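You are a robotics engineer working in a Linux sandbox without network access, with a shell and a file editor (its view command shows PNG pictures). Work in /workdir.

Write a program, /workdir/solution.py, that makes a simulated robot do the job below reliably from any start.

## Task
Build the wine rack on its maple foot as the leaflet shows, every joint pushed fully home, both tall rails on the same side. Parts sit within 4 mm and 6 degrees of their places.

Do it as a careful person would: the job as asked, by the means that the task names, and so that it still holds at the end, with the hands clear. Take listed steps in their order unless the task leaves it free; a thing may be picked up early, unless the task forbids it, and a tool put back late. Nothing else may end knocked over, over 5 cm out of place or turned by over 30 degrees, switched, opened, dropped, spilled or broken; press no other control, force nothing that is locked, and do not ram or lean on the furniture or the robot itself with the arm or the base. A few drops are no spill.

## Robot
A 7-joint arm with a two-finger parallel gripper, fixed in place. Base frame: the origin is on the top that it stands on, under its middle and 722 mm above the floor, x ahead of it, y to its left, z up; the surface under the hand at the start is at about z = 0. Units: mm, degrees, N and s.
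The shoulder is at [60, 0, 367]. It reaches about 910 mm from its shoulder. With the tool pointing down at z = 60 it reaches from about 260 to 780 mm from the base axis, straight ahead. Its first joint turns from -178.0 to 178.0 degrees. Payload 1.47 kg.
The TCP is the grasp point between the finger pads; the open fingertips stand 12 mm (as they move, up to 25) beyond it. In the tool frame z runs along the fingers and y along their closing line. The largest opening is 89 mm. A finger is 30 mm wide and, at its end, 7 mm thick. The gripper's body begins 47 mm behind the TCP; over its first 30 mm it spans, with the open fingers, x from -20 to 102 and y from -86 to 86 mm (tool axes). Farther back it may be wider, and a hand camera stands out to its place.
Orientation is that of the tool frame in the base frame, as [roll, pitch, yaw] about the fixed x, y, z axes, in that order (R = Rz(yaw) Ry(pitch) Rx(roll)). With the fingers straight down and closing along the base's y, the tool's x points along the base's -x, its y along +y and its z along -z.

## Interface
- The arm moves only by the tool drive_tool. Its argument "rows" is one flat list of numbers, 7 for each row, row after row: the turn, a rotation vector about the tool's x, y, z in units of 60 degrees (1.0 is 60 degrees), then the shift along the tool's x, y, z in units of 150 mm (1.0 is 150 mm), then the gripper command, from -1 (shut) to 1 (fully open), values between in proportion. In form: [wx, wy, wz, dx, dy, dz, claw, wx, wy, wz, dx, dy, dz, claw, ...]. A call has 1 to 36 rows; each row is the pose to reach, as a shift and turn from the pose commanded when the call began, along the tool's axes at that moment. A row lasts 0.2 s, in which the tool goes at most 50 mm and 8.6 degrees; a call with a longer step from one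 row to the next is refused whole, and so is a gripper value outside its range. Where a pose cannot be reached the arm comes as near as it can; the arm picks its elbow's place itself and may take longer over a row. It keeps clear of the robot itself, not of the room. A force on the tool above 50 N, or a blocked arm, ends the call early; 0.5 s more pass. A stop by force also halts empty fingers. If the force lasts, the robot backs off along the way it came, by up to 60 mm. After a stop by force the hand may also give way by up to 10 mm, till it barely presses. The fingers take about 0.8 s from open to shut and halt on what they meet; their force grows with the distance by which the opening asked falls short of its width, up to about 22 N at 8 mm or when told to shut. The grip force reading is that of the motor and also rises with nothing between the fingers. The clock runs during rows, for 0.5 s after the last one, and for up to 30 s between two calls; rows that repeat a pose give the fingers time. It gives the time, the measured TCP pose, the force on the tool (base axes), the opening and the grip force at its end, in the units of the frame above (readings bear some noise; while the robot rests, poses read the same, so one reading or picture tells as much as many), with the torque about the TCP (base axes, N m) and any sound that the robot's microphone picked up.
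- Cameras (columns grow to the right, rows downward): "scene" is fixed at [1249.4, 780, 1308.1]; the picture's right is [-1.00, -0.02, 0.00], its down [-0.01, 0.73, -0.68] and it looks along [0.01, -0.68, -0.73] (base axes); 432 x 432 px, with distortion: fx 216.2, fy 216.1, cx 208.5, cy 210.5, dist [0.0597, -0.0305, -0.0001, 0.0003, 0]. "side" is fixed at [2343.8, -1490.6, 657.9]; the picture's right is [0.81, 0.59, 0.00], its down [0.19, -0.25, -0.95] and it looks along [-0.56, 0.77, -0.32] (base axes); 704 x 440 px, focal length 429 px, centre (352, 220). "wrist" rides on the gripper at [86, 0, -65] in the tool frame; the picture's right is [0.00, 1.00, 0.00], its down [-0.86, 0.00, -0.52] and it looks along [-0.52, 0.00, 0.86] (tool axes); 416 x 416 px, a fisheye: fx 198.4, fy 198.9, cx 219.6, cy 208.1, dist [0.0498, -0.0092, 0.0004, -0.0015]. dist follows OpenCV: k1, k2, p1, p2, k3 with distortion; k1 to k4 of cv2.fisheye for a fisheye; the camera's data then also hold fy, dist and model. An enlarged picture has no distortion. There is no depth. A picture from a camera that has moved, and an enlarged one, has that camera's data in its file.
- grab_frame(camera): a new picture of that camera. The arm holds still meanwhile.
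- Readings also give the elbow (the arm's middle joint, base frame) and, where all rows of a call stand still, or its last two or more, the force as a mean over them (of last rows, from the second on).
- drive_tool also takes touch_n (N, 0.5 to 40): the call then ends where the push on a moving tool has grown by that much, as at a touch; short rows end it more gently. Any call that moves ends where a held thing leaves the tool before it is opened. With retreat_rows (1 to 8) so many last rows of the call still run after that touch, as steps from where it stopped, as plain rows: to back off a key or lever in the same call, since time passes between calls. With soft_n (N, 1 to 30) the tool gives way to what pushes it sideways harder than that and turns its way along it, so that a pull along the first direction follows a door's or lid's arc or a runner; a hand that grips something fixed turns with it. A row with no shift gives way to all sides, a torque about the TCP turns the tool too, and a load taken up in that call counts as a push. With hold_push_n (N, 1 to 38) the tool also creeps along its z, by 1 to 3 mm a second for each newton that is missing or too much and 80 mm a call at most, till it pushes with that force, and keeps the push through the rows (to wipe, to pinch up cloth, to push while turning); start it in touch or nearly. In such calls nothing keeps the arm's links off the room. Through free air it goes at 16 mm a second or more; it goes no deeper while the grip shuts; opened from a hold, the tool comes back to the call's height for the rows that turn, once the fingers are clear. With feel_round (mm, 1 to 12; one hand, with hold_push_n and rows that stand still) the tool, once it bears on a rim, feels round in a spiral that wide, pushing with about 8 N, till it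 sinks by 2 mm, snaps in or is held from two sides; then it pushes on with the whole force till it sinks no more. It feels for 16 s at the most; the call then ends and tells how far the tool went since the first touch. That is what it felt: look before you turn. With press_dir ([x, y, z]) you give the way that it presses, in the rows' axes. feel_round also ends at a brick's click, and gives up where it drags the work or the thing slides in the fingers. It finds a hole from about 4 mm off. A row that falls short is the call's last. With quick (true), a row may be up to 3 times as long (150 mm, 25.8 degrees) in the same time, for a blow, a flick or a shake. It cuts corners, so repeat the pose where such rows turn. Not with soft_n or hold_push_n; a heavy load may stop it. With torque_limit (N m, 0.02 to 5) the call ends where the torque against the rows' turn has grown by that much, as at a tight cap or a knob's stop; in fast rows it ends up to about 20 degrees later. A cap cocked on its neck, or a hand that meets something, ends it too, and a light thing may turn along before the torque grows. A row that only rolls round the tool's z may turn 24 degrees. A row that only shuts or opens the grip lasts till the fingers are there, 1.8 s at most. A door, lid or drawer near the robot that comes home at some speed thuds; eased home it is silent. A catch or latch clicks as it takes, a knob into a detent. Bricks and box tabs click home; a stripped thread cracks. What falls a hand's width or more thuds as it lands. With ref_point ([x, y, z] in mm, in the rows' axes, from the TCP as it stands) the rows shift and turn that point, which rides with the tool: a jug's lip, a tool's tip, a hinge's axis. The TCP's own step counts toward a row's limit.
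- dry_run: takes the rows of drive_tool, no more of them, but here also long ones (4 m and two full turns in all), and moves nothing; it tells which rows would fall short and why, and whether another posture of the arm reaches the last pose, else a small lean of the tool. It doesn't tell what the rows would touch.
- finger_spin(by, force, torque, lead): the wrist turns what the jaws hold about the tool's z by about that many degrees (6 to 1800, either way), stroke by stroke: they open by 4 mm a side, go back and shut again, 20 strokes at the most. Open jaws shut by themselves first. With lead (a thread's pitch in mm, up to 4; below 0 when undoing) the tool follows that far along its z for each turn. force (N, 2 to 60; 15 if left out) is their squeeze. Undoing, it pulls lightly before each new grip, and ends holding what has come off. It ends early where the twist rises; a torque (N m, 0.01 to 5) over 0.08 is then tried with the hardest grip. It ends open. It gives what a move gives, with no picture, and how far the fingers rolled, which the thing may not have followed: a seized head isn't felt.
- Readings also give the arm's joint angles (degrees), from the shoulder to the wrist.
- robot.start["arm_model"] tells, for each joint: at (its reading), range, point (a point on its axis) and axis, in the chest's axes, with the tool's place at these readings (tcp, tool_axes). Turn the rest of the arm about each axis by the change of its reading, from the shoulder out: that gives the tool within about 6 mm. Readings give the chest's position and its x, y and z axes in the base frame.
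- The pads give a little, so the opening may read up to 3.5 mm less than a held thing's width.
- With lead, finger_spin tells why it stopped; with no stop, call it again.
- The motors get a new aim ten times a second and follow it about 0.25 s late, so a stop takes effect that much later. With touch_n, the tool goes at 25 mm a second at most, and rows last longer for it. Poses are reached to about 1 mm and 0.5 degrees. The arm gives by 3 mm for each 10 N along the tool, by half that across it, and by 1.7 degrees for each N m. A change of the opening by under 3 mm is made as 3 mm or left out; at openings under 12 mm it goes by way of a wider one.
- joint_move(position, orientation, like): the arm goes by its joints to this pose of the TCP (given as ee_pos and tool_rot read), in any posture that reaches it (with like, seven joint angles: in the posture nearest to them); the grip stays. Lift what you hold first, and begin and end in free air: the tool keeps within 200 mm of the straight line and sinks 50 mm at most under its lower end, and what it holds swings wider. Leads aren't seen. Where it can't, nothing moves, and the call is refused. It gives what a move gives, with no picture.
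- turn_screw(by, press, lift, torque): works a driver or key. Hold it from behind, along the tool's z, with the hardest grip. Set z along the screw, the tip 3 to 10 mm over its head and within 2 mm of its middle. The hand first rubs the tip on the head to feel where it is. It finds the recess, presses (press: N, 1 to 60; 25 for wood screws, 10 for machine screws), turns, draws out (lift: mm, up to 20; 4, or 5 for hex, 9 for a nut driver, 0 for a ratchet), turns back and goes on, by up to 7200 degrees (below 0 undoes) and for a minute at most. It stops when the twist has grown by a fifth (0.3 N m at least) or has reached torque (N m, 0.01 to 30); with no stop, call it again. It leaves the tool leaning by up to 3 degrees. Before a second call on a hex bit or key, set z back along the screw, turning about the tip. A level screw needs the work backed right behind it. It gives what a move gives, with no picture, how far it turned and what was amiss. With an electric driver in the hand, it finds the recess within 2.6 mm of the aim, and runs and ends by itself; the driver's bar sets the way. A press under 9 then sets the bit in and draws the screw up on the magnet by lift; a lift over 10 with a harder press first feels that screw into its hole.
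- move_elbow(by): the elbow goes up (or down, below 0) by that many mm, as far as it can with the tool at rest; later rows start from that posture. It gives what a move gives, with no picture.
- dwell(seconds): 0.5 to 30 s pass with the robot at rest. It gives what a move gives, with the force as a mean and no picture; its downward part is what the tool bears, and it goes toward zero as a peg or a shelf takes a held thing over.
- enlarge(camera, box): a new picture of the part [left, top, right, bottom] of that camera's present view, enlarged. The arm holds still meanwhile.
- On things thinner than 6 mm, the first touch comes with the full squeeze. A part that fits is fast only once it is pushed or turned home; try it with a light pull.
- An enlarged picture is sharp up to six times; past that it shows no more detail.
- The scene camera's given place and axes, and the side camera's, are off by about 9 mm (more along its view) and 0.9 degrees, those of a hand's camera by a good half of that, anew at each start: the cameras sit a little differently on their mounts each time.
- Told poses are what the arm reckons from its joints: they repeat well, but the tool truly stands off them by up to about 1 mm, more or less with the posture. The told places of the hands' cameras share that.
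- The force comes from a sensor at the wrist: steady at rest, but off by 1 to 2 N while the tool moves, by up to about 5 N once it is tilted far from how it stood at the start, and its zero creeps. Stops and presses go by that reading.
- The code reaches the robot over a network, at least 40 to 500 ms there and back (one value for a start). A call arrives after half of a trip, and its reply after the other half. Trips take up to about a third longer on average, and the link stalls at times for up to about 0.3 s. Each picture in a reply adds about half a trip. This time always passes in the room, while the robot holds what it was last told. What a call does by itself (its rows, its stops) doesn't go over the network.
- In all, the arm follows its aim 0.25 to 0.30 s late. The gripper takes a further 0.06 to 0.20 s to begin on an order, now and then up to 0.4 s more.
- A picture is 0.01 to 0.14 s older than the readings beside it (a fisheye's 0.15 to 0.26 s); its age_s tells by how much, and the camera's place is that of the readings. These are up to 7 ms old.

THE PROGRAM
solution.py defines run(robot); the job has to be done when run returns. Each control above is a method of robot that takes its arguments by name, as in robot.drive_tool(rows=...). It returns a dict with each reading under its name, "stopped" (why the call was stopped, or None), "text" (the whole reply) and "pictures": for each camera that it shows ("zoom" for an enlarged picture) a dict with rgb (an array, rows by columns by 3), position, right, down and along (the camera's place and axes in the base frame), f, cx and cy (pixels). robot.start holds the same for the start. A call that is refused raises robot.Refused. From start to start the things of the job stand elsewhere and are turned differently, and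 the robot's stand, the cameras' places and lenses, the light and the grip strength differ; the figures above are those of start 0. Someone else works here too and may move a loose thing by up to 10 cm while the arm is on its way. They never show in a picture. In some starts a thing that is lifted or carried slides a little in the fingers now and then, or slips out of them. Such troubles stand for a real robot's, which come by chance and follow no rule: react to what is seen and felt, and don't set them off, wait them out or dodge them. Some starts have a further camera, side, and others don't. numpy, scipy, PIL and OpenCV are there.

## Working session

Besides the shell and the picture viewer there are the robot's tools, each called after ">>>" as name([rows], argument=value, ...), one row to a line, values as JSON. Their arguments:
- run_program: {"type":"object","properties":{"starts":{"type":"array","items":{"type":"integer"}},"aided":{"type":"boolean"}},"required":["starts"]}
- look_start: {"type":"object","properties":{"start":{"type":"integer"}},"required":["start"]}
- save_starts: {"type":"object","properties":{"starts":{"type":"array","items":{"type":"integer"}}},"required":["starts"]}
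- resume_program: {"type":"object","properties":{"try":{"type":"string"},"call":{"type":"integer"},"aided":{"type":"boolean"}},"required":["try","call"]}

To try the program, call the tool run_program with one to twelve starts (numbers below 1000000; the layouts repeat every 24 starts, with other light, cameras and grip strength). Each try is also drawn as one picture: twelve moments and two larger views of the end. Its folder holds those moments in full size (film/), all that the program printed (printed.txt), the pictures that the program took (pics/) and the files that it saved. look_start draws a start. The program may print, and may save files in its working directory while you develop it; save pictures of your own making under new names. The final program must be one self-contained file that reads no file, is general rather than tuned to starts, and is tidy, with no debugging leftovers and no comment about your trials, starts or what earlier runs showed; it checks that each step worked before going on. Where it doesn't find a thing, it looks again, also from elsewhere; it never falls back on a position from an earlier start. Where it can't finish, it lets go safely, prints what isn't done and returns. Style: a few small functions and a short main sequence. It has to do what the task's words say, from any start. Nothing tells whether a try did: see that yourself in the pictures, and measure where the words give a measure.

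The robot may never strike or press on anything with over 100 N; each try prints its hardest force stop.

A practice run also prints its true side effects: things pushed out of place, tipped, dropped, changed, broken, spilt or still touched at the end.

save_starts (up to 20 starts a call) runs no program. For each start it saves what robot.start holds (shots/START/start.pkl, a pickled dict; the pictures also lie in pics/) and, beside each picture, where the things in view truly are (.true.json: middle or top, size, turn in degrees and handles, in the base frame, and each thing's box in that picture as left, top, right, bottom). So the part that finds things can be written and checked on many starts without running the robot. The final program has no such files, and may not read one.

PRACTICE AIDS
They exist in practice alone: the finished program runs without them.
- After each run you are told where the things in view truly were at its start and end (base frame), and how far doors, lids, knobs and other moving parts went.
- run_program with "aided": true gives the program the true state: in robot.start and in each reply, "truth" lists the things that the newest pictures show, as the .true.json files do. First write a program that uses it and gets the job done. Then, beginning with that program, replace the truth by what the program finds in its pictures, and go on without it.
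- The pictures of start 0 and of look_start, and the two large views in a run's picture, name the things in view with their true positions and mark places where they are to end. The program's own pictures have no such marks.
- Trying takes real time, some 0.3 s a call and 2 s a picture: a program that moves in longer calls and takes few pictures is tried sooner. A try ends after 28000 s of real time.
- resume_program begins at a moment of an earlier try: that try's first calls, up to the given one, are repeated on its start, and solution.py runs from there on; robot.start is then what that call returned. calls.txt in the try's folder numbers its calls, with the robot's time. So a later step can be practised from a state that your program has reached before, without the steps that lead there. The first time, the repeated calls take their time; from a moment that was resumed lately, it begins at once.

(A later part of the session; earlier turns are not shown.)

```bash
cd /workdir/dev; cat p3_vision.py p4_bench.py
```

```text
# ---------------------------------------------------------------- seeing

CELL, VOXEL, SWELL = 2.5, 5, 0.25

Fit = namedtuple("Fit", "pose support evidence")  # the share of a part's edge points that are in place; how many more are than not


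class View:
    """A picture with its lens, the camera's pose, and the boxes that block its sight."""

    def __init__(self, picture, camera, blockers):
        self.image = cv2.GaussianBlur(picture["rgb"].astype(np.float32), (0, 0), 0.7)
        self.camera, self.blockers = camera, blockers
        self.focal = np.array([picture["f"], picture.get("fy", picture["f"])])
        self.centre = np.array([picture["cx"], picture["cy"]]) - 0.5
        self.fisheye = picture["dist"] if picture.get("model") == "fisheye" else None

    def project(self, points, camera=None):
        camera = self.camera if camera is None else camera
        local = (points - camera[:3, 3]) @ camera[:3, :3]
        if self.fisheye is None:
            scale = 1 / np.maximum(local[..., 2], 1e-3)
        else:
            radius = np.maximum(np.hypot(local[..., 0], local[..., 1]), 1e-6)
            angle = np.minimum(np.arctan2(radius, local[..., 2]), 1.6)
            scale = angle * np.polyval([*self.fisheye[::-1], 1], angle ** 2) / radius
        return local[..., :2] * scale[..., None] * self.focal + self.centre

    def shows(self, points, others=()):
        eye, pixels = self.camera[:3, 3], self.project(points)
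        seen = ((pixels > 3) & (pixels < np.array(self.image.shape[1::-1]) - 4)).all(-1)
        seen &= unit(points - eye) @ self.camera[:3, 2] > 0.48
        seen[seen] = ~hidden(eye, points[seen], [*self.blockers, *others])
        return seen

    def covers(self, grid):
        """What it shows of a grid, judged at every third point."""
        coarse = self.shows(grid[1::3, 1::3]).astype(np.uint8)
        return cv2.resize(coarse, grid.shape[1::-1], interpolation=cv2.INTER_NEAREST)

    def sample(self, pixels):
        grid = pixels.astype(np.float32)
        return cv2.remap(self.image, grid[..., 0], grid[..., 1], cv2.INTER_LINEAR)


def told_pose(picture):
    pose = frame(picture["position"])
    pose[:3, :3] = Rotation.from_matrix(np.transpose([picture["right"], picture["down"], picture["along"]])).as_matrix()
    return pose


class Eye:
    """The hand's camera; mount is how it truly sits, relative to its told place on the tool."""

    def __init__(self, hand):
        self.hand, self.mount, self.fixtures = hand, np.eye(4), []
        picture = hand.robot.start["pictures"]["wrist"]
        self.place = inverse(hand.pose) @ told_pose(picture)
        self.lens = self.view(picture)

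    def view(self, picture):
        tool, blockers = self.hand.pose, finger_boxes(round(self.hand.width)) + PALM[:2]
        return View(picture, tool @ self.place @ self.mount, moved_boxes(tool, blockers) + self.fixtures)

    def wide(self):
        self.hand.rest()
        return self.view(self.hand.robot.grab_frame(camera="wrist")["pictures"]["wrist"])

    def close(self, points):
        """An enlarged picture round the points."""
        pixels = self.lens.project(np.asarray(points), self.hand.pose @ self.place @ self.mount).clip(0, 416)
        low, high = pixels.min(0), pixels.max(0)
        half = np.clip((high - low).max() / 2 + 8, 35, 130)
        centre = np.clip((low + high) / 2, half, 416 - half)
        window = [int(v) for v in (*(centre - half), *(centre + half))]
        return self.view(self.hand.robot.enlarge(camera="wrist", box=window)["pictures"]["zoom"])


def match_edges(view, points, tangents, reach):
    """For each model point the best edge across it: pixel, normal, pixels per mm, and whether there is one."""
    pixels = view.project(points)
    along = unit(view.project(points + 0.1 * tangents) - pixels)
    normal = along[:, ::-1] * [1, -1]
    across = unit(np.cross(tangents, points - view.camera[:3, 3]))
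    scale = length(view.project(points + across) - pixels, axis=1)
    window = np.maximum(reach * scale, 2.0)[:, None]
    offsets = np.arange(-np.ceil(window.max()) - 2, np.ceil(window.max()) + 2.1, 0.5)
    line = pixels[:, None] + offsets[:, None] * normal[:, None]
    colours = sum(view.sample(line + k * along[:, None]) for k in (-2, -1, 0, 1, 2)) / 5
    slope = length(colours[:, 4:] - colours[:, :-4], axis=2) / 2 / np.sqrt((colours[:, 2:-2].mean(2) + 20) / 120)
    offsets = offsets[2:-2]
    peak = (slope[:, 1:-1] >= slope[:, :-2]) & (slope[:, 1:-1] > slope[:, 2:])
    nearness = np.clip(1 - 0.7 * (offsets[1:-1] / window) ** 2, 0, 1) * (np.abs(offsets[1:-1]) <= window)
    merit = peak * np.sqrt(slope[:, 1:-1]) * nearness
    rows, best = np.arange(len(points)), merit.argmax(1) + 1
    left, top, right = (slope[rows, best + k] for k in (-1, 0, 1))
    offset = offsets[best] + 0.25 * (left - right) / np.minimum(left - 2 * top + right, -1e-6)
    found = (merit.max(1) > 0) & (top > 2.5)
    return pixels + np.where(found, offset, 0)[:, None] * normal, normal, scale, found


def refine(shape, pose, views, slack, reaches=(5, 3, 2, 1, 1), others=(), pivot=0 * Z, debug=None):
    """Fits a part to the edges in the views. slack is how far each coordinate of its pose is in doubt, turning about
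    pivot; a seventh unknown is how much stouter it looks. Gives a Fit."""
    prior, step = np.array([*slack, SWELL], float), np.zeros(7)
    free, centred, back = np.flatnonzero(prior), pose @ frame(pivot), frame(-np.asarray(pivot))

    def misses(trial):
        part = centred @ nudge(trial[:6]) @ back
        return np.concatenate([((view.project(apply(part, points + trial[6] * out)) - pixels) * normal).sum(1) / size
                               for view, points, out, pixels, normal, size, _ in matches])

    for reach in reaches:
        matches = []
        for view in views:
            outline = shape.outline(apply(inverse(pose), view.camera[:3, 3]), pose[2, :3])
            points, tangents, out = outline[:, view.shows(apply(pose, outline[0]), others)]
            if len(points) > 3:
                found = match_edges(view, apply(pose, points + step[6] * out), tangents @ pose[:3, :3].T, reach)
                matches.append((view, points, out, *found))
        if not matches:
            return Fit(pose, 0.0, -np.inf)
        scale, found = (np.concatenate([match[k] for match in matches]) for k in (5, 6))
        spread, miss = np.maximum(0.3 * reach, 0.6 / scale), misses(step)
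        slopes = np.transpose([(misses(step + 0.01 * np.eye(7)[k]) - miss) / 0.01 for k in free])
        for _ in range(4):
            weight = found / (1 + (miss / spread) ** 2) ** 2 / spread ** 2 / 4
            change = np.linalg.solve(slopes.T * weight @ slopes + np.diag(prior[free] ** -2),
                                     -slopes.T @ (weight * miss) - step[free] * prior[free] ** -2)
            step[free] += change
            miss = miss + slopes @ change
        pose = centred @ nudge(step[:6]) @ back
    good = found & (np.abs(miss) < np.maximum(0.6, 1.2 / scale))
    if debug is not None: debug.update(matches=matches, miss=miss, good=good, pose=pose, found=found, swell=step[6])  # DEBUG
    return Fit(pose, float(good.sum() / (len(good) + 3)), 2 * good.sum() - len(good))


def level_grid(area, height, border=0):
    """Points at one height over an area, which is a box, and over a border of so many cells round it."""
    middle, half = area
    x, y = np.meshgrid(*(CELL * np.arange(-n, n + 1) for n in (half[:2] / CELL).astype(int) + border))
    return apply(middle, np.dstack([x, y, np.full_like(x, height - middle[2, 3])]))


def edge_field(view, grid):
    """The directions of the edges in a view, laid onto a level grid as doubled angles, and what it shows of it."""
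    image, seen = cv2.GaussianBlur(view.sample(view.project(grid)), (0, 0), 0.6), view.covers(grid)
    gx, gy = (cv2.Sobel(image, cv2.CV_32F, k, 1 - k) / 8 for k in (1, 0))
    xx, yy, xy = (gx * gx).sum(2), (gy * gy).sum(2), (gx * gy).sum(2)
    field = np.dstack([xx - yy, 2 * xy]) / (xx + yy + 0.6 * (image.mean(2) + 20))[..., None]
    return cv2.GaussianBlur(field * seen[..., None], (0, 0), 0.7), seen


def peaks(score, count, apart):
    """Rows and columns of the highest scores."""
    score, found = score.astype(np.float32), []
    for _ in range(count):
        found.append(np.unravel_index(score.argmax(), score.shape))
        cv2.circle(score, (int(found[-1][1]), int(found[-1][0])), apart, -1, -1)
    return found


def by_edges(shape, views, area, base, count):
    """Upright poses on a level base at which the shape's top edges fit the views best, with their scores."""
    edges, yaws = shape.top_edges, np.arange(0, 180, 2.0)
    pad = int(length(edges[:, 0, :2], axis=1).max() / CELL) + 2
    grid = level_grid(area, base + shape.height, pad)
    fields, seen = zip(*(edge_field(view, grid) for view in views))
    field, scores = (sum(fields) / np.maximum(sum(seen), 1)[..., None]).astype(np.float32), []
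    for yaw in yaws:
        turned = moved_edges(frame(yaw=yaw), edges)
        cells = np.round(turned[:, 0, :2] / CELL).astype(int) + pad
        angle = 2 * np.arctan2(turned[:, 1, 1], turned[:, 1, 0])
        stencil = np.zeros((2 * pad + 1, 2 * pad + 1, 2), np.float32)
        np.add.at(stencil, (cells[:, 1], cells[:, 0]), -np.c_[np.cos(angle), np.sin(angle)] / len(edges))
        scores.append(cv2.matchTemplate(field, stencil, cv2.TM_CCORR))
    score, yaw = np.max(scores, 0), yaws[np.argmax(scores, 0)] + heading(area[0][:3, 0])
    return [(frame([*grid[row + pad, column + pad, :2], base], yaw[row, column]), float(score[row, column]))
            for row, column in peaks(score, count, 3)]


def by_colour(shape, volume, count):
    """Middles and angles (roll, pitch, yaw) at which a shape best fills a volume, found by a swarm of guesses."""
    core, random = skin([(middle, half - 4) for middle, half in shape.boxes], 14) - shape.centre, np.random.default_rng(0)
    spread, volume = [0, 90, 180] if shape.turned else [90, 30, 180], volume.copy()

    def cells(states, points):
        turned = Rotation.from_euler("xyz", states[:, 3:], degrees=True).as_matrix() @ points.T
        return np.moveaxis(turned + states[:, :3, None], 1, 0) / VOXEL

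    def scores(states):
        return map_coordinates(smooth, cells(states, core), order=1).mean(1)
    for _ in range(count):
        smooth = gaussian_filter(volume, 0.7)
        seeds = np.argwhere(smooth > 0.25) * VOXEL
        if not len(seeds):
            return
        states = np.c_[random.choice(seeds, 2000), random.uniform(-1, 1, (2000, 3)) * spread]
        score = scores(states)
        for size in np.geomspace(10, 1, 30):
            trials = states + random.normal(size=states.shape) * size * [1, 1, 1, 2 * (not shape.turned), 0.7, 0.7]
            states, score = np.r_[states, trials], np.r_[score, scores(trials)]
            best = np.argsort(-score)[:int(150 * size)]
            states, score = states[best], score[best]
        log("swarm", shape.name, states[0], score[0])  # DEBUG
        taken = np.round(cells(states[:1], np.r_[core, shape.skin - shape.centre])[:, 0]).astype(int)
        for step in product((-1, 0, 1), repeat=3):
            volume.flat[np.ravel_multi_index(taken + np.c_[list(step)], volume.shape, "clip")] = 0
        if score[0] > 0.1:
            yield states[0, :3], states[0, 3:]
# ---------------------------------------------------------------- the bench, and getting about over it

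BOARD_TOP = 12
BOARD = box((-130, 190), (-400, 400), (-BOARD_TOP, 0))  # these are in the frame of the foot
SHELF_EDGE, INLAND = (-335, 0, 688), (50, 270, np.inf)
HOLDERS = [box((-97, 157), (351, 385), (0, 18))] + [box((x - 11, x + 11), (y - 15, y + 15), (0, 10))
                                                    for x, y in product((-50, 110), (-195, -251, -307, -363))]
SHEET, SHEET_LEAN = (420, 297), -27
BEHIND_BOARD = moved_boxes(frame([-162, 0, -BOARD_TOP], pitch=SHEET_LEAN),  # where the leaflet may lean
                           [box((-250, 0), (-360, 130), (0, 300)), box((-250, -45), (130, 250), (0, 320))])
UNSEEN = Shape("unseen things", [box((-130, 190), (-400, 400), (0, 165))])
TABLE = box((-1500, 1500), (-1500, 1500), (-50, 0))


def leaning(arm, pose, angle):
    """A tool pose with the fingers swung towards the robot."""
    return nudge([*pose[:3, 3], *angle * unit(np.cross(Z, pose[:3, 3] - arm.shoulder))]) @ shifted(pose, -pose[:3, 3])


def detours(arm, pose):
    """Poses above and round a pose."""
    yield backed(pose, 60)
    for i, (x, y, z, lean) in enumerate(np.random.default_rng(0).uniform([-1, -1, 0, -1], 1, (70, 4))):
        yield shifted(leaning(arm, pose, 25 * lean), (60 + 3 * i) * np.array([x, y, 1.2 * z]))


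class Bench:
    """The robot, and what it knows of the things in front of it."""

    def __init__(self, robot):
        self.hand = Hand(robot)
        self.eye = Eye(self.hand)
        self.foot, self.site, self.parts, self.leaflet = None, None, [], []
        self.held, self.hold, self.in_hand, self.swings = None, None, None, SWINGS
        self.steps, self.parked, self.setbacks = [], [], 0

    def set_site(self, foot):
        self.foot, self.site = Part(FOOT, foot), foot
        self.foot.fitted = True
        self.parts = [self.foot, Part(UNSEEN, foot)]
        self.eye.fixtures, self.leaflet = moved_boxes(foot, [BOARD] + HOLDERS), moved_boxes(foot, BEHIND_BOARD)
        self.hand.arm.shelf = foot @ frame(SHELF_EDGE)

    def floor(self, at):
        """The height of the board or the table at places."""
        return BOARD_TOP * (np.abs(apply(inverse(self.site @ BOARD[0]), at)) < BOARD[1])[..., :2].all(-1)

    def inward(self, at):
        """The shifts that bring places in from the table's edges, to where a thing that falls stays on it."""
        local = apply(inverse(self.site), at)
        return (np.minimum(local, INLAND) - local) @ self.site[:3, :3].T

    def others(self, *skipped):
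        return [b for part in self.parts if part not in (self.held, *skipped) and part.shape is not UNSEEN for b in part.boxes]

    def obstacles(self, *skipped):
        fixtures = STAND + [TABLE] + self.eye.fixtures + self.leaflet
        return fixtures + [b for part in self.parts if part not in (self.held, *skipped) for b in part.boxes]

    @property
    def rack(self):
        return [part for part in self.parts if part.fitted]

    def open_slots(self):
        """The empty slots of the leaflet's first step that is not done."""
        return next(filter(None, ([slot for slot in step if not slot.part] for step in self.steps)), [])

    def loose(self, *shapes):
        return [part for part in self.parts if part.shape in shapes and not part.fitted]

    def bulk(self, width):
        """Points on the hand and its load."""
        load = [apply(self.in_hand, self.held.shape.skin)] if self.held else []
        return np.concatenate([BODY_SKIN, finger_skin(round(width)), *load])

    def leg_is_clear(self, start, end, ends, width):
        """Whether the hand and its load stay clear on a move by the joints, more widely away from the route's ends."""
        points, obstacles, span, arm = self.bulk(width), self.obstacles(), np.abs(end - start), self.hand.arm
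        elbow_margin = min(40, arm.elbow_room(self.hand.joints) - 3)
        for share in np.linspace(1, 0, int(span.max() / 3) + 3, endpoint=False) if span.any() else [1]:
            joints = start + share * (end - start)
            tool = arm.chain(joints)[2]
            margin = min(22, 2 + 0.15 * length(ends - tool[:3, 3], axis=1).min())
            if not clear(apply(tool, points), obstacles, margin) or arm.elbow_room(joints) < elbow_margin:
                return False
        return True

    def route(self, start, end, width):
        """Postures that lead from one posture to another: straight there, or the shortest clear way through detours."""
        arm, stops = self.hand.arm, [start, end]
        ends = np.array([arm.chain(joints)[2][:3, 3] for joints in stops])

        @lru_cache(maxsize=None)
        def passable(a, b):
            return self.leg_is_clear(stops[a], stops[b], ends, width)
        if not passable(1, 1):
            return None
        if passable(0, 1):
            return [end]
        for origin in (start, end):
            for pose, swing in product(detours(arm, arm.chain(origin)[2]), {0, arm.swing_of(origin)}):
                if (joints := arm.posture(pose, swing)) is not None and self.leg_is_clear(joints, joints, ends, width):
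                    stops.append(joints)
        places = np.array([[*arm.chain(joints)[2][:3, 3], *3 * joints] for joints in stops])
        costs = length(places[:, None] - places, axis=2) + 150
        if self.held:
            costs += 5 * length(self.inward(places[:, :3]), axis=1)
        for _ in range(600):
            before, path = dijkstra(costs, indices=0, return_predecessors=True)[1], [1]
            while path[0] > 0:
                path.insert(0, before[path[0]])
            if path[0] < 0:
                break
            blocked = next((leg for leg in zip(path, path[1:]) if not passable(*leg)), None)
            if not blocked:
                return [stops[i] for i in path[1:]]
            costs[blocked] = np.inf
        return None

    def go(self, goal, swing=0):
        """Goes to a goal if there is a clear way to it, and tells whether there is."""
        hand, gently = self.hand, self.held and self.held.shape.turned
        end = hand.arm.posture(goal, swing)
        stops = end is not None and self.route(hand.joints, end, hand.width)
        return stops and all(hand.swing(joints, None, gently) for joints in stops[:-1]) and hand.swing(end, goal, gently)

    def travel(self, *goals, swings=SWINGS):
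        """Goes to the first of the goals that there is a clear way to, with the elbow up if that can be done."""
        if not any(self.go(goal, swing) for swing, goal in product(swings, goals)):
            raise Trouble("there is no clear way")

    def pass_by(self, pose):
        """Takes the load to a pose, or a little above it, if there is ample room. Tells whether it did."""
        hand, vias = self.hand, []
        for up, angle in product((0, 20, 40), (0, 10, 20, 30)):
            via = raised(leaning(hand.arm, pose, angle), up)
            if clear(apply(via, self.bulk(hand.width)), self.obstacles(), 18) and (joints := hand.arm.posture(via)) is not None:
                if self.leg_is_clear(hand.joints, joints, np.array([hand.aim[:3, 3], via[:3, 3]]), hand.width):
                    return self.go(via)
                vias.append(via)
        return any(map(self.go, vias[:1]))

    def carry(self, goal, swing):
        """Brings the load to a goal. One that could roll comes along the board, not across the rack or by the table's edge."""
        along = self.site[:3, 1]
        far = np.clip((self.hand.aim - goal)[:3, 3] @ along, -320, 320)
        for share in np.linspace(1, 0, round(abs(far) / 160), endpoint=False) if self.held.shape.turned else ():
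            self.pass_by(shifted(goal, share * far * along))
        self.travel(goal, swings=[swing])

    def viewpoints(self, target):
        """Tool poses that point the camera at a target, those with a free view first; other ones after each setback."""
        bearing, camera, poses = heading(target - self.hand.arm.shoulder), self.eye.place[:3, 3], []
        for pitch, turn in product((16, 0, -16, -32), np.roll([0, 45, -45, 90, -90], -(self.setbacks // 2))):
            pose = downward([0, 0, 0], bearing + turn, pitch)
            poses.append(shifted(pose, target - apply(pose, camera + 340 * unit(np.array([-0.28, 0, 1])))))
        return sorted(poses, key=lambda pose: hidden(apply(pose, camera), target[None] + 30 * Z, self.others())[0])


def sight_foot(bench, view, area):
    """The foot as a view shows it, with its x away from the robot, and the support for the less certain of its bars."""
    def support(pose):
        return min(refine(BAR, pose @ frame(y * Y), [view], np.zeros(6), (1,)).support for y in (-BAR_Y, BAR_Y))
    guesses = [pose for lift in (-8, 0, 8) for pose, score in by_edges(FOOT, [view], area, BOARD_TOP + lift, 3) if score > 0.3]
    pose = max((refine(FOOT, pose, [view], [8, 8, 8, 0.5, 0.5, 3]).pose for pose in guesses), key=support, default=area[0])
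    return pose @ frame(yaw=180 * ((pose[:3, 3] - bench.hand.arm.shoulder) @ pose[:3, 0] < 0)), support(pose)


def find_foot(bench):
    """Looks round from where the hand is, turning only the wrist."""
    hand, first = bench.hand, bench.hand.joints
    for spin in (0, 80, 160, 240):
        joints = first - np.r_[np.zeros(6), np.sign(first[6]) * spin]
        if spin:
            hand.swing(joints)
        view = bench.eye.wide()
        pose, support = sight_foot(bench, view, around(view.camera[:3, 3], 480))
        log("foot", spin, pose[:3, 3], support)  # DEBUG
        if support > 0.7:
            return frame([*pose[:2, 3], BOARD_TOP], heading(pose[:3, 0]))
    raise Trouble("the foot is not to be seen")


def unfolding(bench, turns):
    """Postures that swing and turn the elbow out from under the shelf, stand the upper arm up and line up the joints."""
    arm, now, front = bench.hand.arm, bench.hand.joints, heading(bench.site[:3, 0])
    points, axes, tool = arm.chain(now)
    idle = np.linalg.svd(np.c_[np.cross(axes, tool[:3, 3] - points), axes].T)[2][-1]

    def postures(swing, lift, turn):
        swung, bend = now + swing * idle, np.array([0, 0, 0, -1, 0, 1, 0])
        turned = np.r_[np.clip(swung[0] + turn, front - 165, 165), swung[1:]]
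        return np.array([now, swung + lift * bend, turned + lift * bend, turned + 15 * bend,
                         [turned[0], 0, front - turned[0], 103, 0, 77, now[6]], [front, 12, 0, 103, 0, 65, 0]])

    def danger(joints):
        tool = arm.chain(joints)[2]
        rooms = (arm.elbow_room(joints), (inverse(arm.shelf) @ tool)[0, 3] / 2 + 20, tool[2, 3] - 235)
        return np.exp(-np.array(rooms) / 10).sum()

    def cost(path):
        dangers = [danger(joints) for a, b in zip(path, path[1:]) for joints in np.linspace(a, b, 6)]
        return sum(dangers) + np.abs(path[2] - now).sum() / 3000
    return min((postures(*way) for way in product((0, 25, -25), (0, 6), turns)), key=cost)[1:]


def unfold(bench):
    hand = bench.hand
    for turns in ((0, 15, -15, 30, -30, 45, 60, 75), (0, 15, -15), (0,)):
        if all(np.abs(joints - hand.joints).max() < 1 or hand.swing(joints) for joints in unfolding(bench, turns)):
            return
    raise Trouble("the arm cannot unfold")


def calibrate(bench):
    """Finds how the camera sits on the hand, and the foot's exact place, from several views of the foot."""
    guess, eye, sightings = bench.foot.pose, bench.eye, []
    for turn, x, y in ((-80, 40, 0), (0, 0, -60), (80, 60, -20), (0, 60, 40)):
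        yaw = heading(guess[:3, 3] - bench.hand.arm.shoulder) + turn
        bench.travel(*(downward(apply(guess, [x + out, y, 205]), yaw) for out in (0, 40, 80)))
        view = eye.wide()
        pose = sight_foot(bench, view, around(guess[:3, 3], 130))[0]
        views = [eye.close(apply(pose, [[-115, y, 26], [115, y, 26]])) for y in (-BAR_Y, BAR_Y)]
        pose, support, _ = refine(FOOT, pose, views, [3, 3, 3, 1, 1, 1], (2, 1, 1))
        log("sighting", between(guess, pose), support)  # DEBUG
        if support > 0.85:
            sightings.append((view.camera, inverse(view.camera) @ pose))
    if len(sightings) < 3:
        raise Trouble("the foot could not be measured")

    def foot(x):
        return guess @ frame([x[6], x[7], 0], x[8])

    def misfit(x):
        gaps = [between(foot(x), camera @ nudge(x[:6]) @ seen) * [1, 1, 1, 2, 2, 4] for camera, seen in sightings]
        return np.r_[np.ravel(gaps), x[:3] / 20, x[3:6] / 3]
    fit = least_squares(misfit, np.zeros(9))
    log("mount", fit.x[:6], "foot", foot(fit.x)[:3, 3], heading(foot(fit.x)[:3, 0]), "worst", np.abs(fit.fun).max())  # DEBUG
    eye.mount = nudge(fit.x[:6])
    bench.set_site(foot(fit.x))
```

```bash
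cd /workdir/dev; cat p5_survey.py; cat p6_handling.py
```

```text
# ---------------------------------------------------------------- finding the loose parts

KIT = {TALL: 2, LOW: 2, RUNNER: 2, POST: 4, FINIAL: 4}
STATIONS = ((30, -280), (30, -100), (100, 100), (100, 280), (-60, 200), (60, 380), (-120, 330))
SEARCHED = box((-290, 260), (-490, 460), (-BOARD_TOP, 1 - BOARD_TOP))
VOXELS = (110, 190, 42)
POST_HOLES = [(x, 368, 2) for x in (-75, -5, 65, 135)]


def centred(shape, middle, roll=0, pitch=0, yaw=0):
    return frame(middle, yaw, pitch, roll) @ frame(-shape.centre)


def guesses(bench, shape, middle, angles=(0, 0, 0)):
    """Poses about a middle that look much alike in the rough: as they are, and levelled on the ground."""
    roll, pitch, yaw = angles
    if shape is FINIAL:
        turns = [(0, 0, 0)] + [(0, 90, yaw) for yaw in range(0, 360, 30)]
    elif shape is POST:
        turns = [(0, pitch, yaw), (0, pitch + 180, yaw)]
    else:
        turns = [(roll, pitch, yaw) for roll in range(0, 360, 30)]
    grounds = set(bench.floor(skin([around(middle, 8)], 16)))
    for turn in np.array(turns):
        square = np.r_[90 * np.round(turn[:2] / 90), turn[2]]
        level = centred(shape, middle, *square)
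        lowest = apply(level, shape.skin)[:, 2].min()
        if np.abs(turn - square).max() < 10:
            yield from (raised(level, ground - lowest) for ground in grounds if lowest - ground < 16)
        if shape is not FINIAL or lowest > max(grounds) + 8:
            yield from (centred(shape, middle - drop * Z, *turn) for drop in (0, 9))


def best_fit(shape, poses, views, others=(), play=1.5):
    """The best of several guesses at a resting part's pose, refined. play is the doubt in the height of a level one."""
    def slack(pose):
        upward = np.abs(pose[2, :3]) > 0.9995
        doubts = np.r_[np.where(upward, play, 4), np.where(upward, 15 if shape.turned else 2, play / 3)]
        return (doubts if upward.any() else np.array([4, 4, 4, 8, 8, 4])) * [1, 1, 1, 1, 1, not shape.turned]
    for reaches in ((7, 5, 3), (2, 1, 1)):
        fits = sorted((refine(shape, pose, views, slack(pose), reaches, others, shape.centre) for pose in poses),
                      key=lambda fit: -fit.evidence)
        poses = [fit.pose for fit in fits[:5]]
    return fits[0]


def missing(bench, shape):
    return KIT[shape] - sum(part.shape is shape for part in bench.parts)


def admit(bench, sightings, least):
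    """Adds the best supported sightings that do not lie inside a known part."""
    for shape, (pose, support, _) in sorted(sightings, key=lambda sighting: -sighting[1].support):
        core = apply(pose, np.outer([-0.5, -0.25, 0, 0.25, 0.5], X * shape.skin[:, 0].max()) + Z * shape.height * 0.7)
        if support > least and missing(bench, shape) and clear(core, bench.others(), 2):
            bench.parts.append(Part(shape, pose))
            log("seen", shape.name, between(bench.site, pose), pose[:3, 3], support)  # DEBUG


def expected_sightings(bench, views):
    """Fits of parts that stand as they are laid out: boards on their edges, posts in their holder; and of parts in their seats."""
    area = moved_boxes(bench.site, [SEARCHED])[0]
    places = [(shape, [pose]) for shape in (TALL, LOW, RUNNER) if missing(bench, shape)
              for base in (BOARD_TOP, 0) for pose, _ in by_edges(shape, views, area, base, 5)]
    places += [(POST, [bench.site @ frame(hole)]) for hole in POST_HOLES if missing(bench, POST)]
    places += [(slot.shape, [raised(slot.seat, proud) for proud in (0, 10, 20, 30)]) for slot in bench.open_slots()]
    return [(shape, best_fit(shape, poses, views, bench.others(), 0.5)) for shape, poses in places]


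def colour_ratios(bench, views, grid):
    """Green over red and blue over red at the points of a grid in each view, relative to the board's grey."""
    board = level_grid(moved_boxes(bench.site, [BOARD])[0], BOARD_TOP + 1)[::4, ::4]
    grey = np.median(np.concatenate([view.sample(view.project(board))[view.shows(board, bench.others())] for view in views]), 0)
    for view in views:
        colours = (view.sample(view.project(grid.reshape(-1, *grid.shape[-2:]))).reshape(grid.shape) + 1) / grey
        yield colours[..., 1:] / colours[..., :1]


def colour_volume(bench, views, ratios, grid, hue):
    """How well the views agree, from 0 to 1, that something unknown of a hue is at the points of a grid.
    That hue tells nothing where a known thing of the same hue, or the room beyond the table, lies behind."""
    tinted = ((ratios > hue[0]) & (ratios < hue[1])).all(-1)
    likely, volume = tinted.sum(0) > 1, np.zeros(grid.shape[:-1])
    others = STAND + bench.leaflet + bench.others()
    alike = STAND + moved_boxes(bench.site, HOLDERS) + [b for part in bench.parts if part.shape.hue is hue for b in part.boxes]
    points, votes, seen = grid[likely], np.zeros(likely.sum()), 1
    for view, match in zip(views, tinted[:, likely]):
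        eye, shown = view.camera[:3, 3], view.shows(points, others)
        beyond = 5 * points[shown] - 4 * eye
        telling = hidden(eye, beyond, moved_boxes(bench.site, [SEARCHED])) & ~hidden(eye, beyond, alike)
        votes[shown] += np.where(match[shown], telling, -2)
        seen = seen + shown
    volume[likely] = np.maximum(votes / seen, 0)
    return volume


def identify(bench, views):
    """Finds the loose parts anew in the views: first where they were or are expected, then by their colour."""
    known, bench.parts = bench.loose(*KIT), bench.rack
    sightings = [(part.shape, best_fit(part.shape, [part.pose], views, bench.others(), 0.5)) for part in known]
    sightings += expected_sightings(bench, views)
    admit(bench, sightings, 0.75)
    corner = bench.site @ SEARCHED[0] @ frame(-SEARCHED[1])
    grid = apply(corner, VOXEL * np.moveaxis(np.indices(VOXELS), 0, -1))
    ratios = np.array(list(colour_ratios(bench, views, grid)))
    for shape in KIT:
        if count := missing(bench, shape):
            for middle, angles in by_colour(shape, colour_volume(bench, views, ratios, grid, shape.hue), count + 2):
                poses = guesses(bench, shape, apply(corner, middle), angles + Z * heading(corner[:3, 0]))
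                sightings.append((shape, best_fit(shape, poses, views, bench.others())))
                log("  fit", sightings[-1][1].support, between(bench.site, sightings[-1][1].pose))  # DEBUG
            admit(bench, sightings, 0.75)
    admit(bench, sightings, 0.6)


def locate_rack(bench, views):
    """Follows the rack if it has been pushed along."""
    foot, others = bench.foot.pose, [b for part in bench.rack if part is not bench.foot for b in part.boxes]
    poses = [foot] + [pose @ frame(yaw=180 * (pose[:3, 0] @ foot[:3, 0] < 0))
                      for pose, _ in by_edges(FOOT, views, around(foot[:3, 3], 110), BOARD_TOP, 3)]
    fit = max((refine(FOOT, pose, views, [3, 3, 0, 0, 0, 1], others=others) for pose in poses), key=lambda fit: fit.evidence)
    log("rack", between(foot, fit.pose), fit.support)  # DEBUG
    if fit.support > 0.7 and length(between(foot, fit.pose)) > 2:
        for part in bench.rack:
            part.pose = fit.pose @ inverse(foot) @ part.pose


def locate_leaflet(bench, views):
    """Finds the leaflet as a leaning sheet that is white along the inside of its border and not along the outside."""
    def border(out):
        corners = np.array([[0, y * (SHEET[0] / 2 + out), SHEET[1] / 2 + z * (SHEET[1] / 2 + out)]
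                            for y, z in ((-1, -1), (1, -1), (1, 1), (-1, 1), (-1, -1))])
        return np.concatenate([spaced(a, b, 30) for a, b in zip(corners, corners[1:])])
    borders = [border(out) for out in (-20, -6, 6, 20)]
    signs = np.concatenate([np.full(len(points), sign) for points, sign in zip(borders, (1, 1, -1, -1))])
    poses = [bench.site @ frame([x, y, -BOARD_TOP], yaw, SHEET_LEAN)
             for x, y, yaw in product(range(-280, -130, 10), range(-200, 100, 10), range(-24, 25, 4))]
    grid = np.array([apply(pose, np.concatenate(borders)) for pose in poses])
    grid[..., 2] = np.maximum(grid[..., 2], 1)
    scores = sum((np.sign(ratios[..., 1] - 0.9) * view.shows(grid, STAND)) @ signs
                 for view, ratios in zip(views, colour_ratios(bench, views, grid)))
    log("leaflet", between(bench.site, poses[scores.argmax()]), scores.max(), len(signs))  # DEBUG
    if scores.max() > 1.2 * len(signs):
        bench.leaflet = moved_boxes(poses[scores.argmax()], [box((-250, 10), (-SHEET[0] / 2 - 10, SHEET[0] / 2 + 10), (0, SHEET[1] + 10))])


def survey(bench):
    """Looks over the board from several sides."""
    views = []
    for x, y in STATIONS:
        bench.travel(*bench.viewpoints(apply(bench.site, [x, y, 0])))
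        if bench.hand.claw < 1:
            bench.hand.grip(89)
        views.append(bench.eye.wide())
    save(bench, 'survey', views=views)  # DEBUG
    locate_rack(bench, views)
    locate_leaflet(bench, views)
    identify(bench, views)


# ---------------------------------------------------------------- planning grips

BACKS, LIFT, LEAN = (55, 35), 26, 16
DRAG = 40
ENTRY = {TALL: 22, LOW: 22, RUNNER: 40, POST: 16, FINIAL: 14}  # how far above its seat a part begins to engage
HOVER = {TALL: 85, LOW: 85, RUNNER: 65, POST: 40, FINIAL: 40}
RACK = box((-150, 150), (-175, 175), (0, 200))
FINISHED = Shape("rack", [box((-114, 114), (-146, 146), (0, 180)), box((-70, 70), (-157, 157), (0, 192))])

Hold = namedtuple("Hold", "tools grip width")  # tool poses that hold a part alike; the tool in its frame; its width there
Access = namedtuple("Access", "tool opening back swing entry")  # how the hand gets to a part or to the part's goal


class Slot:
    """A place in the rack, given by points on the parts in other slots."""

    def __init__(self, shape, *anchors):
        self.shape, self.anchors, self.part = shape, anchors, None

    @property
    def seat(self):
        points = [apply(slot.part.pose, point) for slot, point in self.anchors]
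        return frame(np.mean(points, 0), heading(points[-1] - points[0]))


def leaflet_steps(foot):
    """The slots of each of the leaflet's steps. The tall rails go on the side away from the robot."""
    base = Slot(FOOT)
    base.part = foot
    sides, ends = ((TALL, RAIL_X), (LOW, -RAIL_X)), (-BAR_Y, BAR_Y)
    lower = [Slot(shape, *((base, [x, y, 0]) for y in ends)) for shape, x in sides]
    posts = [Slot(POST, (base, [x, y, 10])) for x in (POST_X, -POST_X) for y in ends]
    runners = [Slot(RUNNER, *((base, [x, y, STOREY]) for x in (-POST_X, POST_X))) for y in ends]
    upper = [Slot(shape, *((runner, [x, 0, 0]) for runner in runners)) for shape, x in sides]
    finials = [Slot(FINIAL, (runner, [x, 0, 26])) for x in (POST_X, -POST_X) for runner in runners]
    return [lower, posts, runners, upper, finials]


def entries(shape):
    """Ways into a seat, as poses relative to it. A rail leans, dips one edge into its notches until it rests on their
    rims, is brought up against their walls and straightens there; the other parts are led in by their chamfers."""
    if shape not in (TALL, LOW):
        return [[frame(Z * (ENTRY[shape] + 5))]]

    def dipped(side, roll, gap, depth):
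        return frame([0, side * 6.3, 26], roll=-side * roll) @ frame([0, -side * (6 + gap), -13 - depth])
    stages = [(LEAN, 4.5, 2.5), *np.linspace((LEAN, -3.5, 2.3), (0, -4, 2.8), 9), (0, -4, 5), (0, 0.3, 8)]
    return [[raised(dipped(side, *stages[0]), 22)] + [dipped(side, *stage) for stage in stages] for side in (1, -1)]


def pinch(x, low, pitch=0, roll=0, width=0):
    """The tool in a part's frame: it closes along y at x, with the lowest corner of its pads at the height low."""
    tool, tip = frame(roll=roll) @ downward([0, 0, 0], 0, pitch), fingertip(width)
    spot = apply(tool, [-np.clip(pitch / 3, -7, 7), 0, tip - 8])
    corners = apply(tool, [[side * PAD_HALF, 0, tip] for side in (-1, 1)])
    return shifted(tool, [x - spot[0], -spot[1], low - corners[:, 2].min()])


def side_pinch(low, pitch):
    """A pinch from the side of a finial, with the pads just short of the ground that it lies on."""
    tilt = np.radians(abs(pitch))
    return pinch(np.sign(pitch) * (FINIAL.radius - 2.5 - 22 * np.cos(tilt) - 8 * np.sin(tilt)), low, pitch)


def twins(bench, shape, pose, grip):
    """The tool poses at which a grip holds a part alike, those that turn the wrist least first."""
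    bearing = heading(pose[:3, 3] - bench.hand.arm.shoulder)
    tools = [pose @ frame(yaw=yaw) @ grip for yaw in range(0, 360, 15 if shape.turned else 180)]
    return sorted((tool for tool in tools if tool[2, 2] < 0.2),
                  key=lambda tool: abs(wrap(heading(tool[:3, 1]) + 90 - bearing)) + 500 * abs(tool[2, 1]) * shape.turned)


def hold_by(bench, part, grip, width):
    return Hold(twins(bench, part.shape, part.pose, grip), grip, width)


def rail_holds(bench, part, rolls, depths, places):
    """Holds on a rail's faces. The tool may be rolled against them; the pads then turn the rail square."""
    for roll, depth, (x, pitch) in product(rolls, depths, places):
        tools = twins(bench, part.shape, part.pose, pinch(x, part.shape.height - depth, pitch, roll))
        yield Hold(tools, pinch(x, part.shape.height - depth, pitch), 12 + max(abs(roll) - 10, 0) * 0.6)


def quarter_turns(part):
    """How often a board has rolled over from upright."""
    return round(heading(part.pose[2, [2, 1]]) / 90)


def across_holds(bench, part, lows, places, pitches):
    """Holds from above on a part that lies on its side or on its back."""
    shape = part.shape
    turn = frame(pitch=90) if shape.turned else frame(roll=-90 * quarter_turns(part))
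    _, width, depth = np.ptp(shape.skin @ turn[:3, :3], axis=0)
    for low, pitch, x, yaw in product(lows, pitches, places, (0, 180)):
        yield hold_by(bench, part, frame(shape.centre) @ turn @ frame(yaw=yaw) @ pinch(x, low - depth / 2, pitch, 0, width), width)


def firm_holds(bench, part):
    """Holds with which a part can be fitted, the best first."""
    shape = part.shape
    if shape is POST:
        if not part.upright:
            yield from across_holds(bench, part, (2.5, 5), (0, 20, -20), (45, -45, 30, -30, 15, -15, 0))
        yield from (hold_by(bench, part, pinch(0, 115, pitch), 10) for pitch in (0, -15, 15, -30, 30, -45, 45))
    elif shape is FINIAL and part.upright:
        for (x, low), pitch in product(((0, 3), (6, 3), (-6, 3), (0, 14.5)), (0, -10, 15, -20, 25, -30, 35, 45)):
            yield hold_by(bench, part, pinch(x, low, pitch), 24)
    elif shape is FINIAL:
        yield from (hold_by(bench, part, side_pinch(3.5, pitch), 24) for pitch in (70, 80, 90, -70, -80, -90, 60, -60))
    elif shape is RUNNER:
        for low, x, pitch in product((4, 14, 17), (0, 25, -25), (0, -15, 15, -30, 30)):
            yield hold_by(bench, part, pinch(x, low, pitch), 24)
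    elif part.upright:
        yield from rail_holds(bench, part, (0, 6, -6, 11, -11), (36, 28), ((0, 0), (0, 15), (0, -15), (0, 35), (-42, 35)))
        yield from rail_holds(bench, part, (0, 6, -6, 11, -11, 16.5, -16.5, 19, -19), (20, 14), ((42, 0), (-42, 0), (-42, 32)))
    else:
        yield from rail_holds(bench, part, (0, 15, -15, 30, -30, 45, -45), (22,), list(product((42, -42), (0, 30, -30))))


def rough_holds(bench, part):
    """Holds that will do to move a part aside as it is: a rail may be pinched at an end, a lying finial from any side."""
    if part.upright:
        if part.shape in (TALL, LOW):
            yield from rail_holds(bench, part, (0, 5, -5, 9, -9), (22,), list(product((42, -42, 132, -132), (0, 15, 32))))
        yield from firm_holds(bench, part)
    elif part.shape is FINIAL:
        body = apply(part.pose, FINIAL.surface[0].reshape(-1, 3))
        for (low, yaw), pitch in product(((3, 0), (7, 7.5)), (0, -10, -20, -25, -30, 15, 30, 40, 50)):
            for tool in twins(bench, FINIAL, frame(part.middle - Z * FINIAL.radius, yaw), pinch(0, low, pitch)):
                yield Hold([tool], inverse(part.pose) @ tool, 2 * np.abs((body - part.middle) @ tool[:3, 1]).max())
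    else:
        places = (0, 25, -25, 50, -50) if part.shape in (POST, RUNNER) else (42, -42)
        yield from across_holds(bench, part, (2.5, 4.5, 7), places, (0, 15, -15, 30, -30))


def room_for(bench, part, width, poses):
    """The widest of some openings with which the hand is free at all the poses, and a swing of the elbow with which
    the arm reaches them; or None."""
    obstacles, arm = bench.obstacles(part), bench.hand.arm

    def free(points, margin):
        return all(clear(apply(pose, points), obstacles, margin) for pose in poses)
    openings = (round(width) + more for more, margin in ((16, 2), (10, 2), (6, 2), (4, 1)) if free(finger_skin(round(width) + more), margin))
    swings = (swing for swing in bench.swings if all(arm.posture(pose, swing) is not None for pose in poses))
    return next(zip(openings, swings), None) if free(BODY_SKIN, 7) else None


def lift_off(tool, back):
    return [raised(tool, LIFT), raised(backed(tool, back - LIFT), LIFT)]


def way_in(bench, part, hold):
    """How the hand can take a part with a hold and lift it from under nothing, or None."""
    above = [b for other in bench.parts if other.middle[2] > part.middle[2] for b in other.boxes]
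    for back, tool in product(BACKS, hold.tools):
        lifted = lift_off(tool, back)
        room = room_for(bench, part, hold.width, [backed(tool, back), tool, *lifted])
        if room and all(clear(apply(pose @ inverse(hold.grip), part.shape.skin), above, 0.5) for pose in lifted):
            return Access(tool, room[0], back, room[1], None)
    return None


def way_out(bench, part, hold, goals, ways):
    """How the hand can bring a part to one of the goals by one of the ways, and leave it there, or None."""
    for goal in goals:
        for back, tool, entry in product(BACKS, twins(bench, part.shape, goal, hold.grip), ways):
            entering = [tool @ inverse(hold.grip) @ pose @ hold.grip for pose in entry[:2]]
            if room := room_for(bench, part, hold.width, [raised(tool, HOVER[part.shape]), backed(tool, back), tool, *entering]):
                return Access(tool, room[0], back, room[1], entry)
    return None


def routes_exist(bench, part, hold, taking, leaving):
    """Whether the hand can get to a part, and from there to the part's goal."""
    laden, posture = copy(bench), bench.hand.arm.posture
    laden.held, laden.in_hand = part, inverse(hold.grip)
    near, lifted = (posture(pose, taking.swing) for pose in (backed(taking.tool, taking.back), lift_off(taking.tool, taking.back)[1]))
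    hover = posture(raised(leaving.tool, HOVER[part.shape]), leaving.swing)
    return bench.route(bench.hand.joints, near, taking.opening) and laden.route(lifted, hover, hold.width)


def plans(bench, part, holds, goals, ways=([],)):
    """The holds with which a part can be brought to one of the goals, each with its way in and out."""
    for hold in holds if goals else ():
        taking = way_in(bench, part, hold)
        leaving = taking and way_out(bench, part, hold, goals, ways)
        if leaving and routes_exist(bench, part, hold, taking, leaving):
            yield part, hold, taking, leaving


def free_spots(bench, part, lift=0, roll=0, pitch=0):
    """Poses on the board for a part that is turned so, away from the rack and from where it is; the best first."""
    shape, shoulder, spots = part.shape, bench.hand.arm.shoulder, []
    rest, obstacles = centred(shape, 0 * Z, roll, pitch), bench.others(part) + moved_boxes(bench.foot.pose, [RACK])
    if shape is POST and not pitch:
        holes = [bench.site @ frame(hole) for hole in POST_HOLES]
        return [hole for hole in holes if clear(apply(hole, POST.skin), obstacles, 10)]
    if abs(rest[2, 2] - part.pose[2, 2]) < 0.2 and part is not bench.held:
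        obstacles += part.boxes
    rest = raised(rest, lift - apply(rest, shape.skin)[:, 2].min())
    holders, yaws = moved_boxes(bench.site, HOLDERS), (0, 45, -45, 90, -90) if pitch else (0,) if shape.turned else (0, 90, 180, -90)
    for x, y, yaw in product(range(-30, 121, 30), range(-335, 340, 14), yaws):
        at = apply(bench.site, [x, y, 0])
        spot = frame(at, yaw + heading(at - shoulder if shape.turned else bench.site[:3, 0])) @ rest
        points = apply(spot, shape.skin)
        if bench.floor(points).all() and clear(points, holders, 30 if shape is FINIAL else 1 if lift else 5):
            room = distances(points, obstacles, 60).min()
            spots += [(abs(length((at - shoulder)[:2]) - 450) / 10 + abs(yaw) / 50 - room, spot)] * int(room > 12)
    return [spot for _, spot in sorted(spots, key=lambda scored: scored[0])[:30]]


def lying_spots(bench, part):
    """Free spots for a part that stays on its side; a board is let go a little above them, clear of the holders."""
    if part.shape.turned:
        return free_spots(bench, part, pitch=90)
    return free_spots(bench, part, 11.5, 90 * abs(quarter_turns(part)))


def perches(bench, part, slot):
    """Poses in which a rail lies flat across the bars of its slot, where it can be taken by its faces and fitted."""
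    later, spots = copy(bench), []
    for y, yaw, roll in product((0, 20, -20, 40, -40, 60, -60), (0, 15, -15), (90, -90)):
        middle = np.r_[bench.foot.pose[:2, 3], slot.seat[2, 3] + 33] + y * slot.seat[:3, 1]
        perched = Part(part.shape, centred(part.shape, middle, roll, 0, heading(slot.seat[:3, 0]) + yaw))
        later.parts = [perched if other is part else other for other in bench.parts]
        if len(spots) < 4 and clear(perched.skin + 5 * Z, bench.others(part), 5):
            spots += [perched.pose] * any(plans(later, perched, firm_holds(later, perched), [slot.seat], entries(part.shape)))
    return spots


def plans_aside(bench, part):
    """Plans that put a part down at a free spot: upright or nearer to it if that can be done, or else as it lies."""
    shape, turns = part.shape, quarter_turns(part)
    if part.upright:
        yield from plans(bench, part, rough_holds(bench, part), free_spots(bench, part))
        return
    if shape is FINIAL:  # the pads reach a little below its base
        tipping = (hold_by(bench, part, side_pinch(-2, pitch), 24) for pitch in (60, 50, 65))
        yield from plans(bench, part, tipping, free_spots(bench, part, 5))
    if shape is RUNNER and turns:  # let go on its edge, it falls onto the next face
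        shallow = across_holds(bench, part, (13,), (0, 25, -25), (0, 15, -15, 30, -30))
        yield from plans(bench, part, shallow, free_spots(bench, part, 6, 90 * abs(turns) - 55))
    if not shape.turned:
        yield from plans(bench, part, firm_holds(bench, part), free_spots(bench, part))
    yield from plans(bench, part, rough_holds(bench, part), lying_spots(bench, part))


def plans_to_fit(bench, slots):
    """Plans that fill one of the slots. A part that has fallen over gets the first choice of them."""
    shape = slots[0].shape
    for part in sorted(bench.loose(shape), key=lambda part: (part.upright, length(part.middle - apply(bench.site, 200 * X)))):
        strays = [b for other in bench.loose(*KIT) if other is not part for b in other.boxes]
        seats = [slot.seat for slot in slots if clear(apply(slot.seat, shape.skin), strays, 1)]
        yield from plans(bench, part, firm_holds(bench, part), seats, entries(shape))


def plans_to_clear(bench, slots):
    """Plans that move a wanted part to a handier place, or else a part that is close to it or to its seat."""
    slot, wanted = slots[0], bench.loose(slots[0].shape)
    if slot.shape in (TALL, LOW) and wanted and not any(part.upright for part in wanted):
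        yield from plans(bench, wanted[0], rough_holds(bench, wanted[0]), perches(bench, wanted[0], slot))
    crowded = moved_boxes(slot.seat, slot.shape.boxes) + [b for part in wanted for b in part.boxes]
    gaps = {part: distances(part.skin, crowded, 90).min() + 3 * part.upright for part in bench.loose(*KIT)}
    moves = {part: sum(length(part.middle - at) < 30 for at in bench.parked) for part in gaps}
    for part in sorted(gaps, key=lambda part: gaps[part] + 20 * moves[part]):
        if part in wanted or (gaps[part] < 90 and not moves[part]):
            yield from plans_aside(bench, part)


def plans_to_drag(bench, slots):
    """Plans that draw a low part out of a tight spot, with the shut fingers pressing on top of it."""
    def crowding(shift):
        return np.sum((20 - distances(part.skin + shift, close, 20)) ** 3)
    for part in (part for part in bench.loose(slots[0].shape) if np.ptp(part.skin[:, 2]) < 45):
        close, top = bench.others(part) + moved_boxes(bench.site, HOLDERS) + bench.leaflet, part.skin[:, 2].max()
        shifts = [shift for shift in DRAG * radials(15) if bench.floor(part.middle + 1.5 * shift) >= bench.floor(part.middle)]
        shifts = sorted(shifts, key=lambda shift: sum(crowding(share * shift) for share in (0.25, 0.5, 0.75, 1)))
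        for shift, pitch, turn in product(shifts[:3], (0, 20, -20, 35, -35), (0, 180, 90, -90)):
            tool = frame([*part.middle[:2], top], heading(shift) + turn) @ pinch(0, 0, pitch)
            ends = [tool, shifted(tool, shift)]
            if crowding(shift) < crowding(0) and (room := room_for(bench, part, 0, ends + [backed(end, BACKS[0]) for end in ends])):
                yield part, *ends, room[1]


def plans_ahead(bench, slots):
    """Plans that move those parts away, before the posts go in, which the finished rack would shut in."""
    later, finished = copy(bench), Part(FINISHED, bench.foot.pose)
    for part in bench.loose(FINIAL, TALL, LOW) if slots[0].shape in (POST, RUNNER) else ():
        later.parts = [part, finished]
        if not (clear(part.skin, finished.boxes, 150) or any(way_in(later, part, hold) for hold in rough_holds(later, part))):
            yield from plans_aside(bench, part)
```

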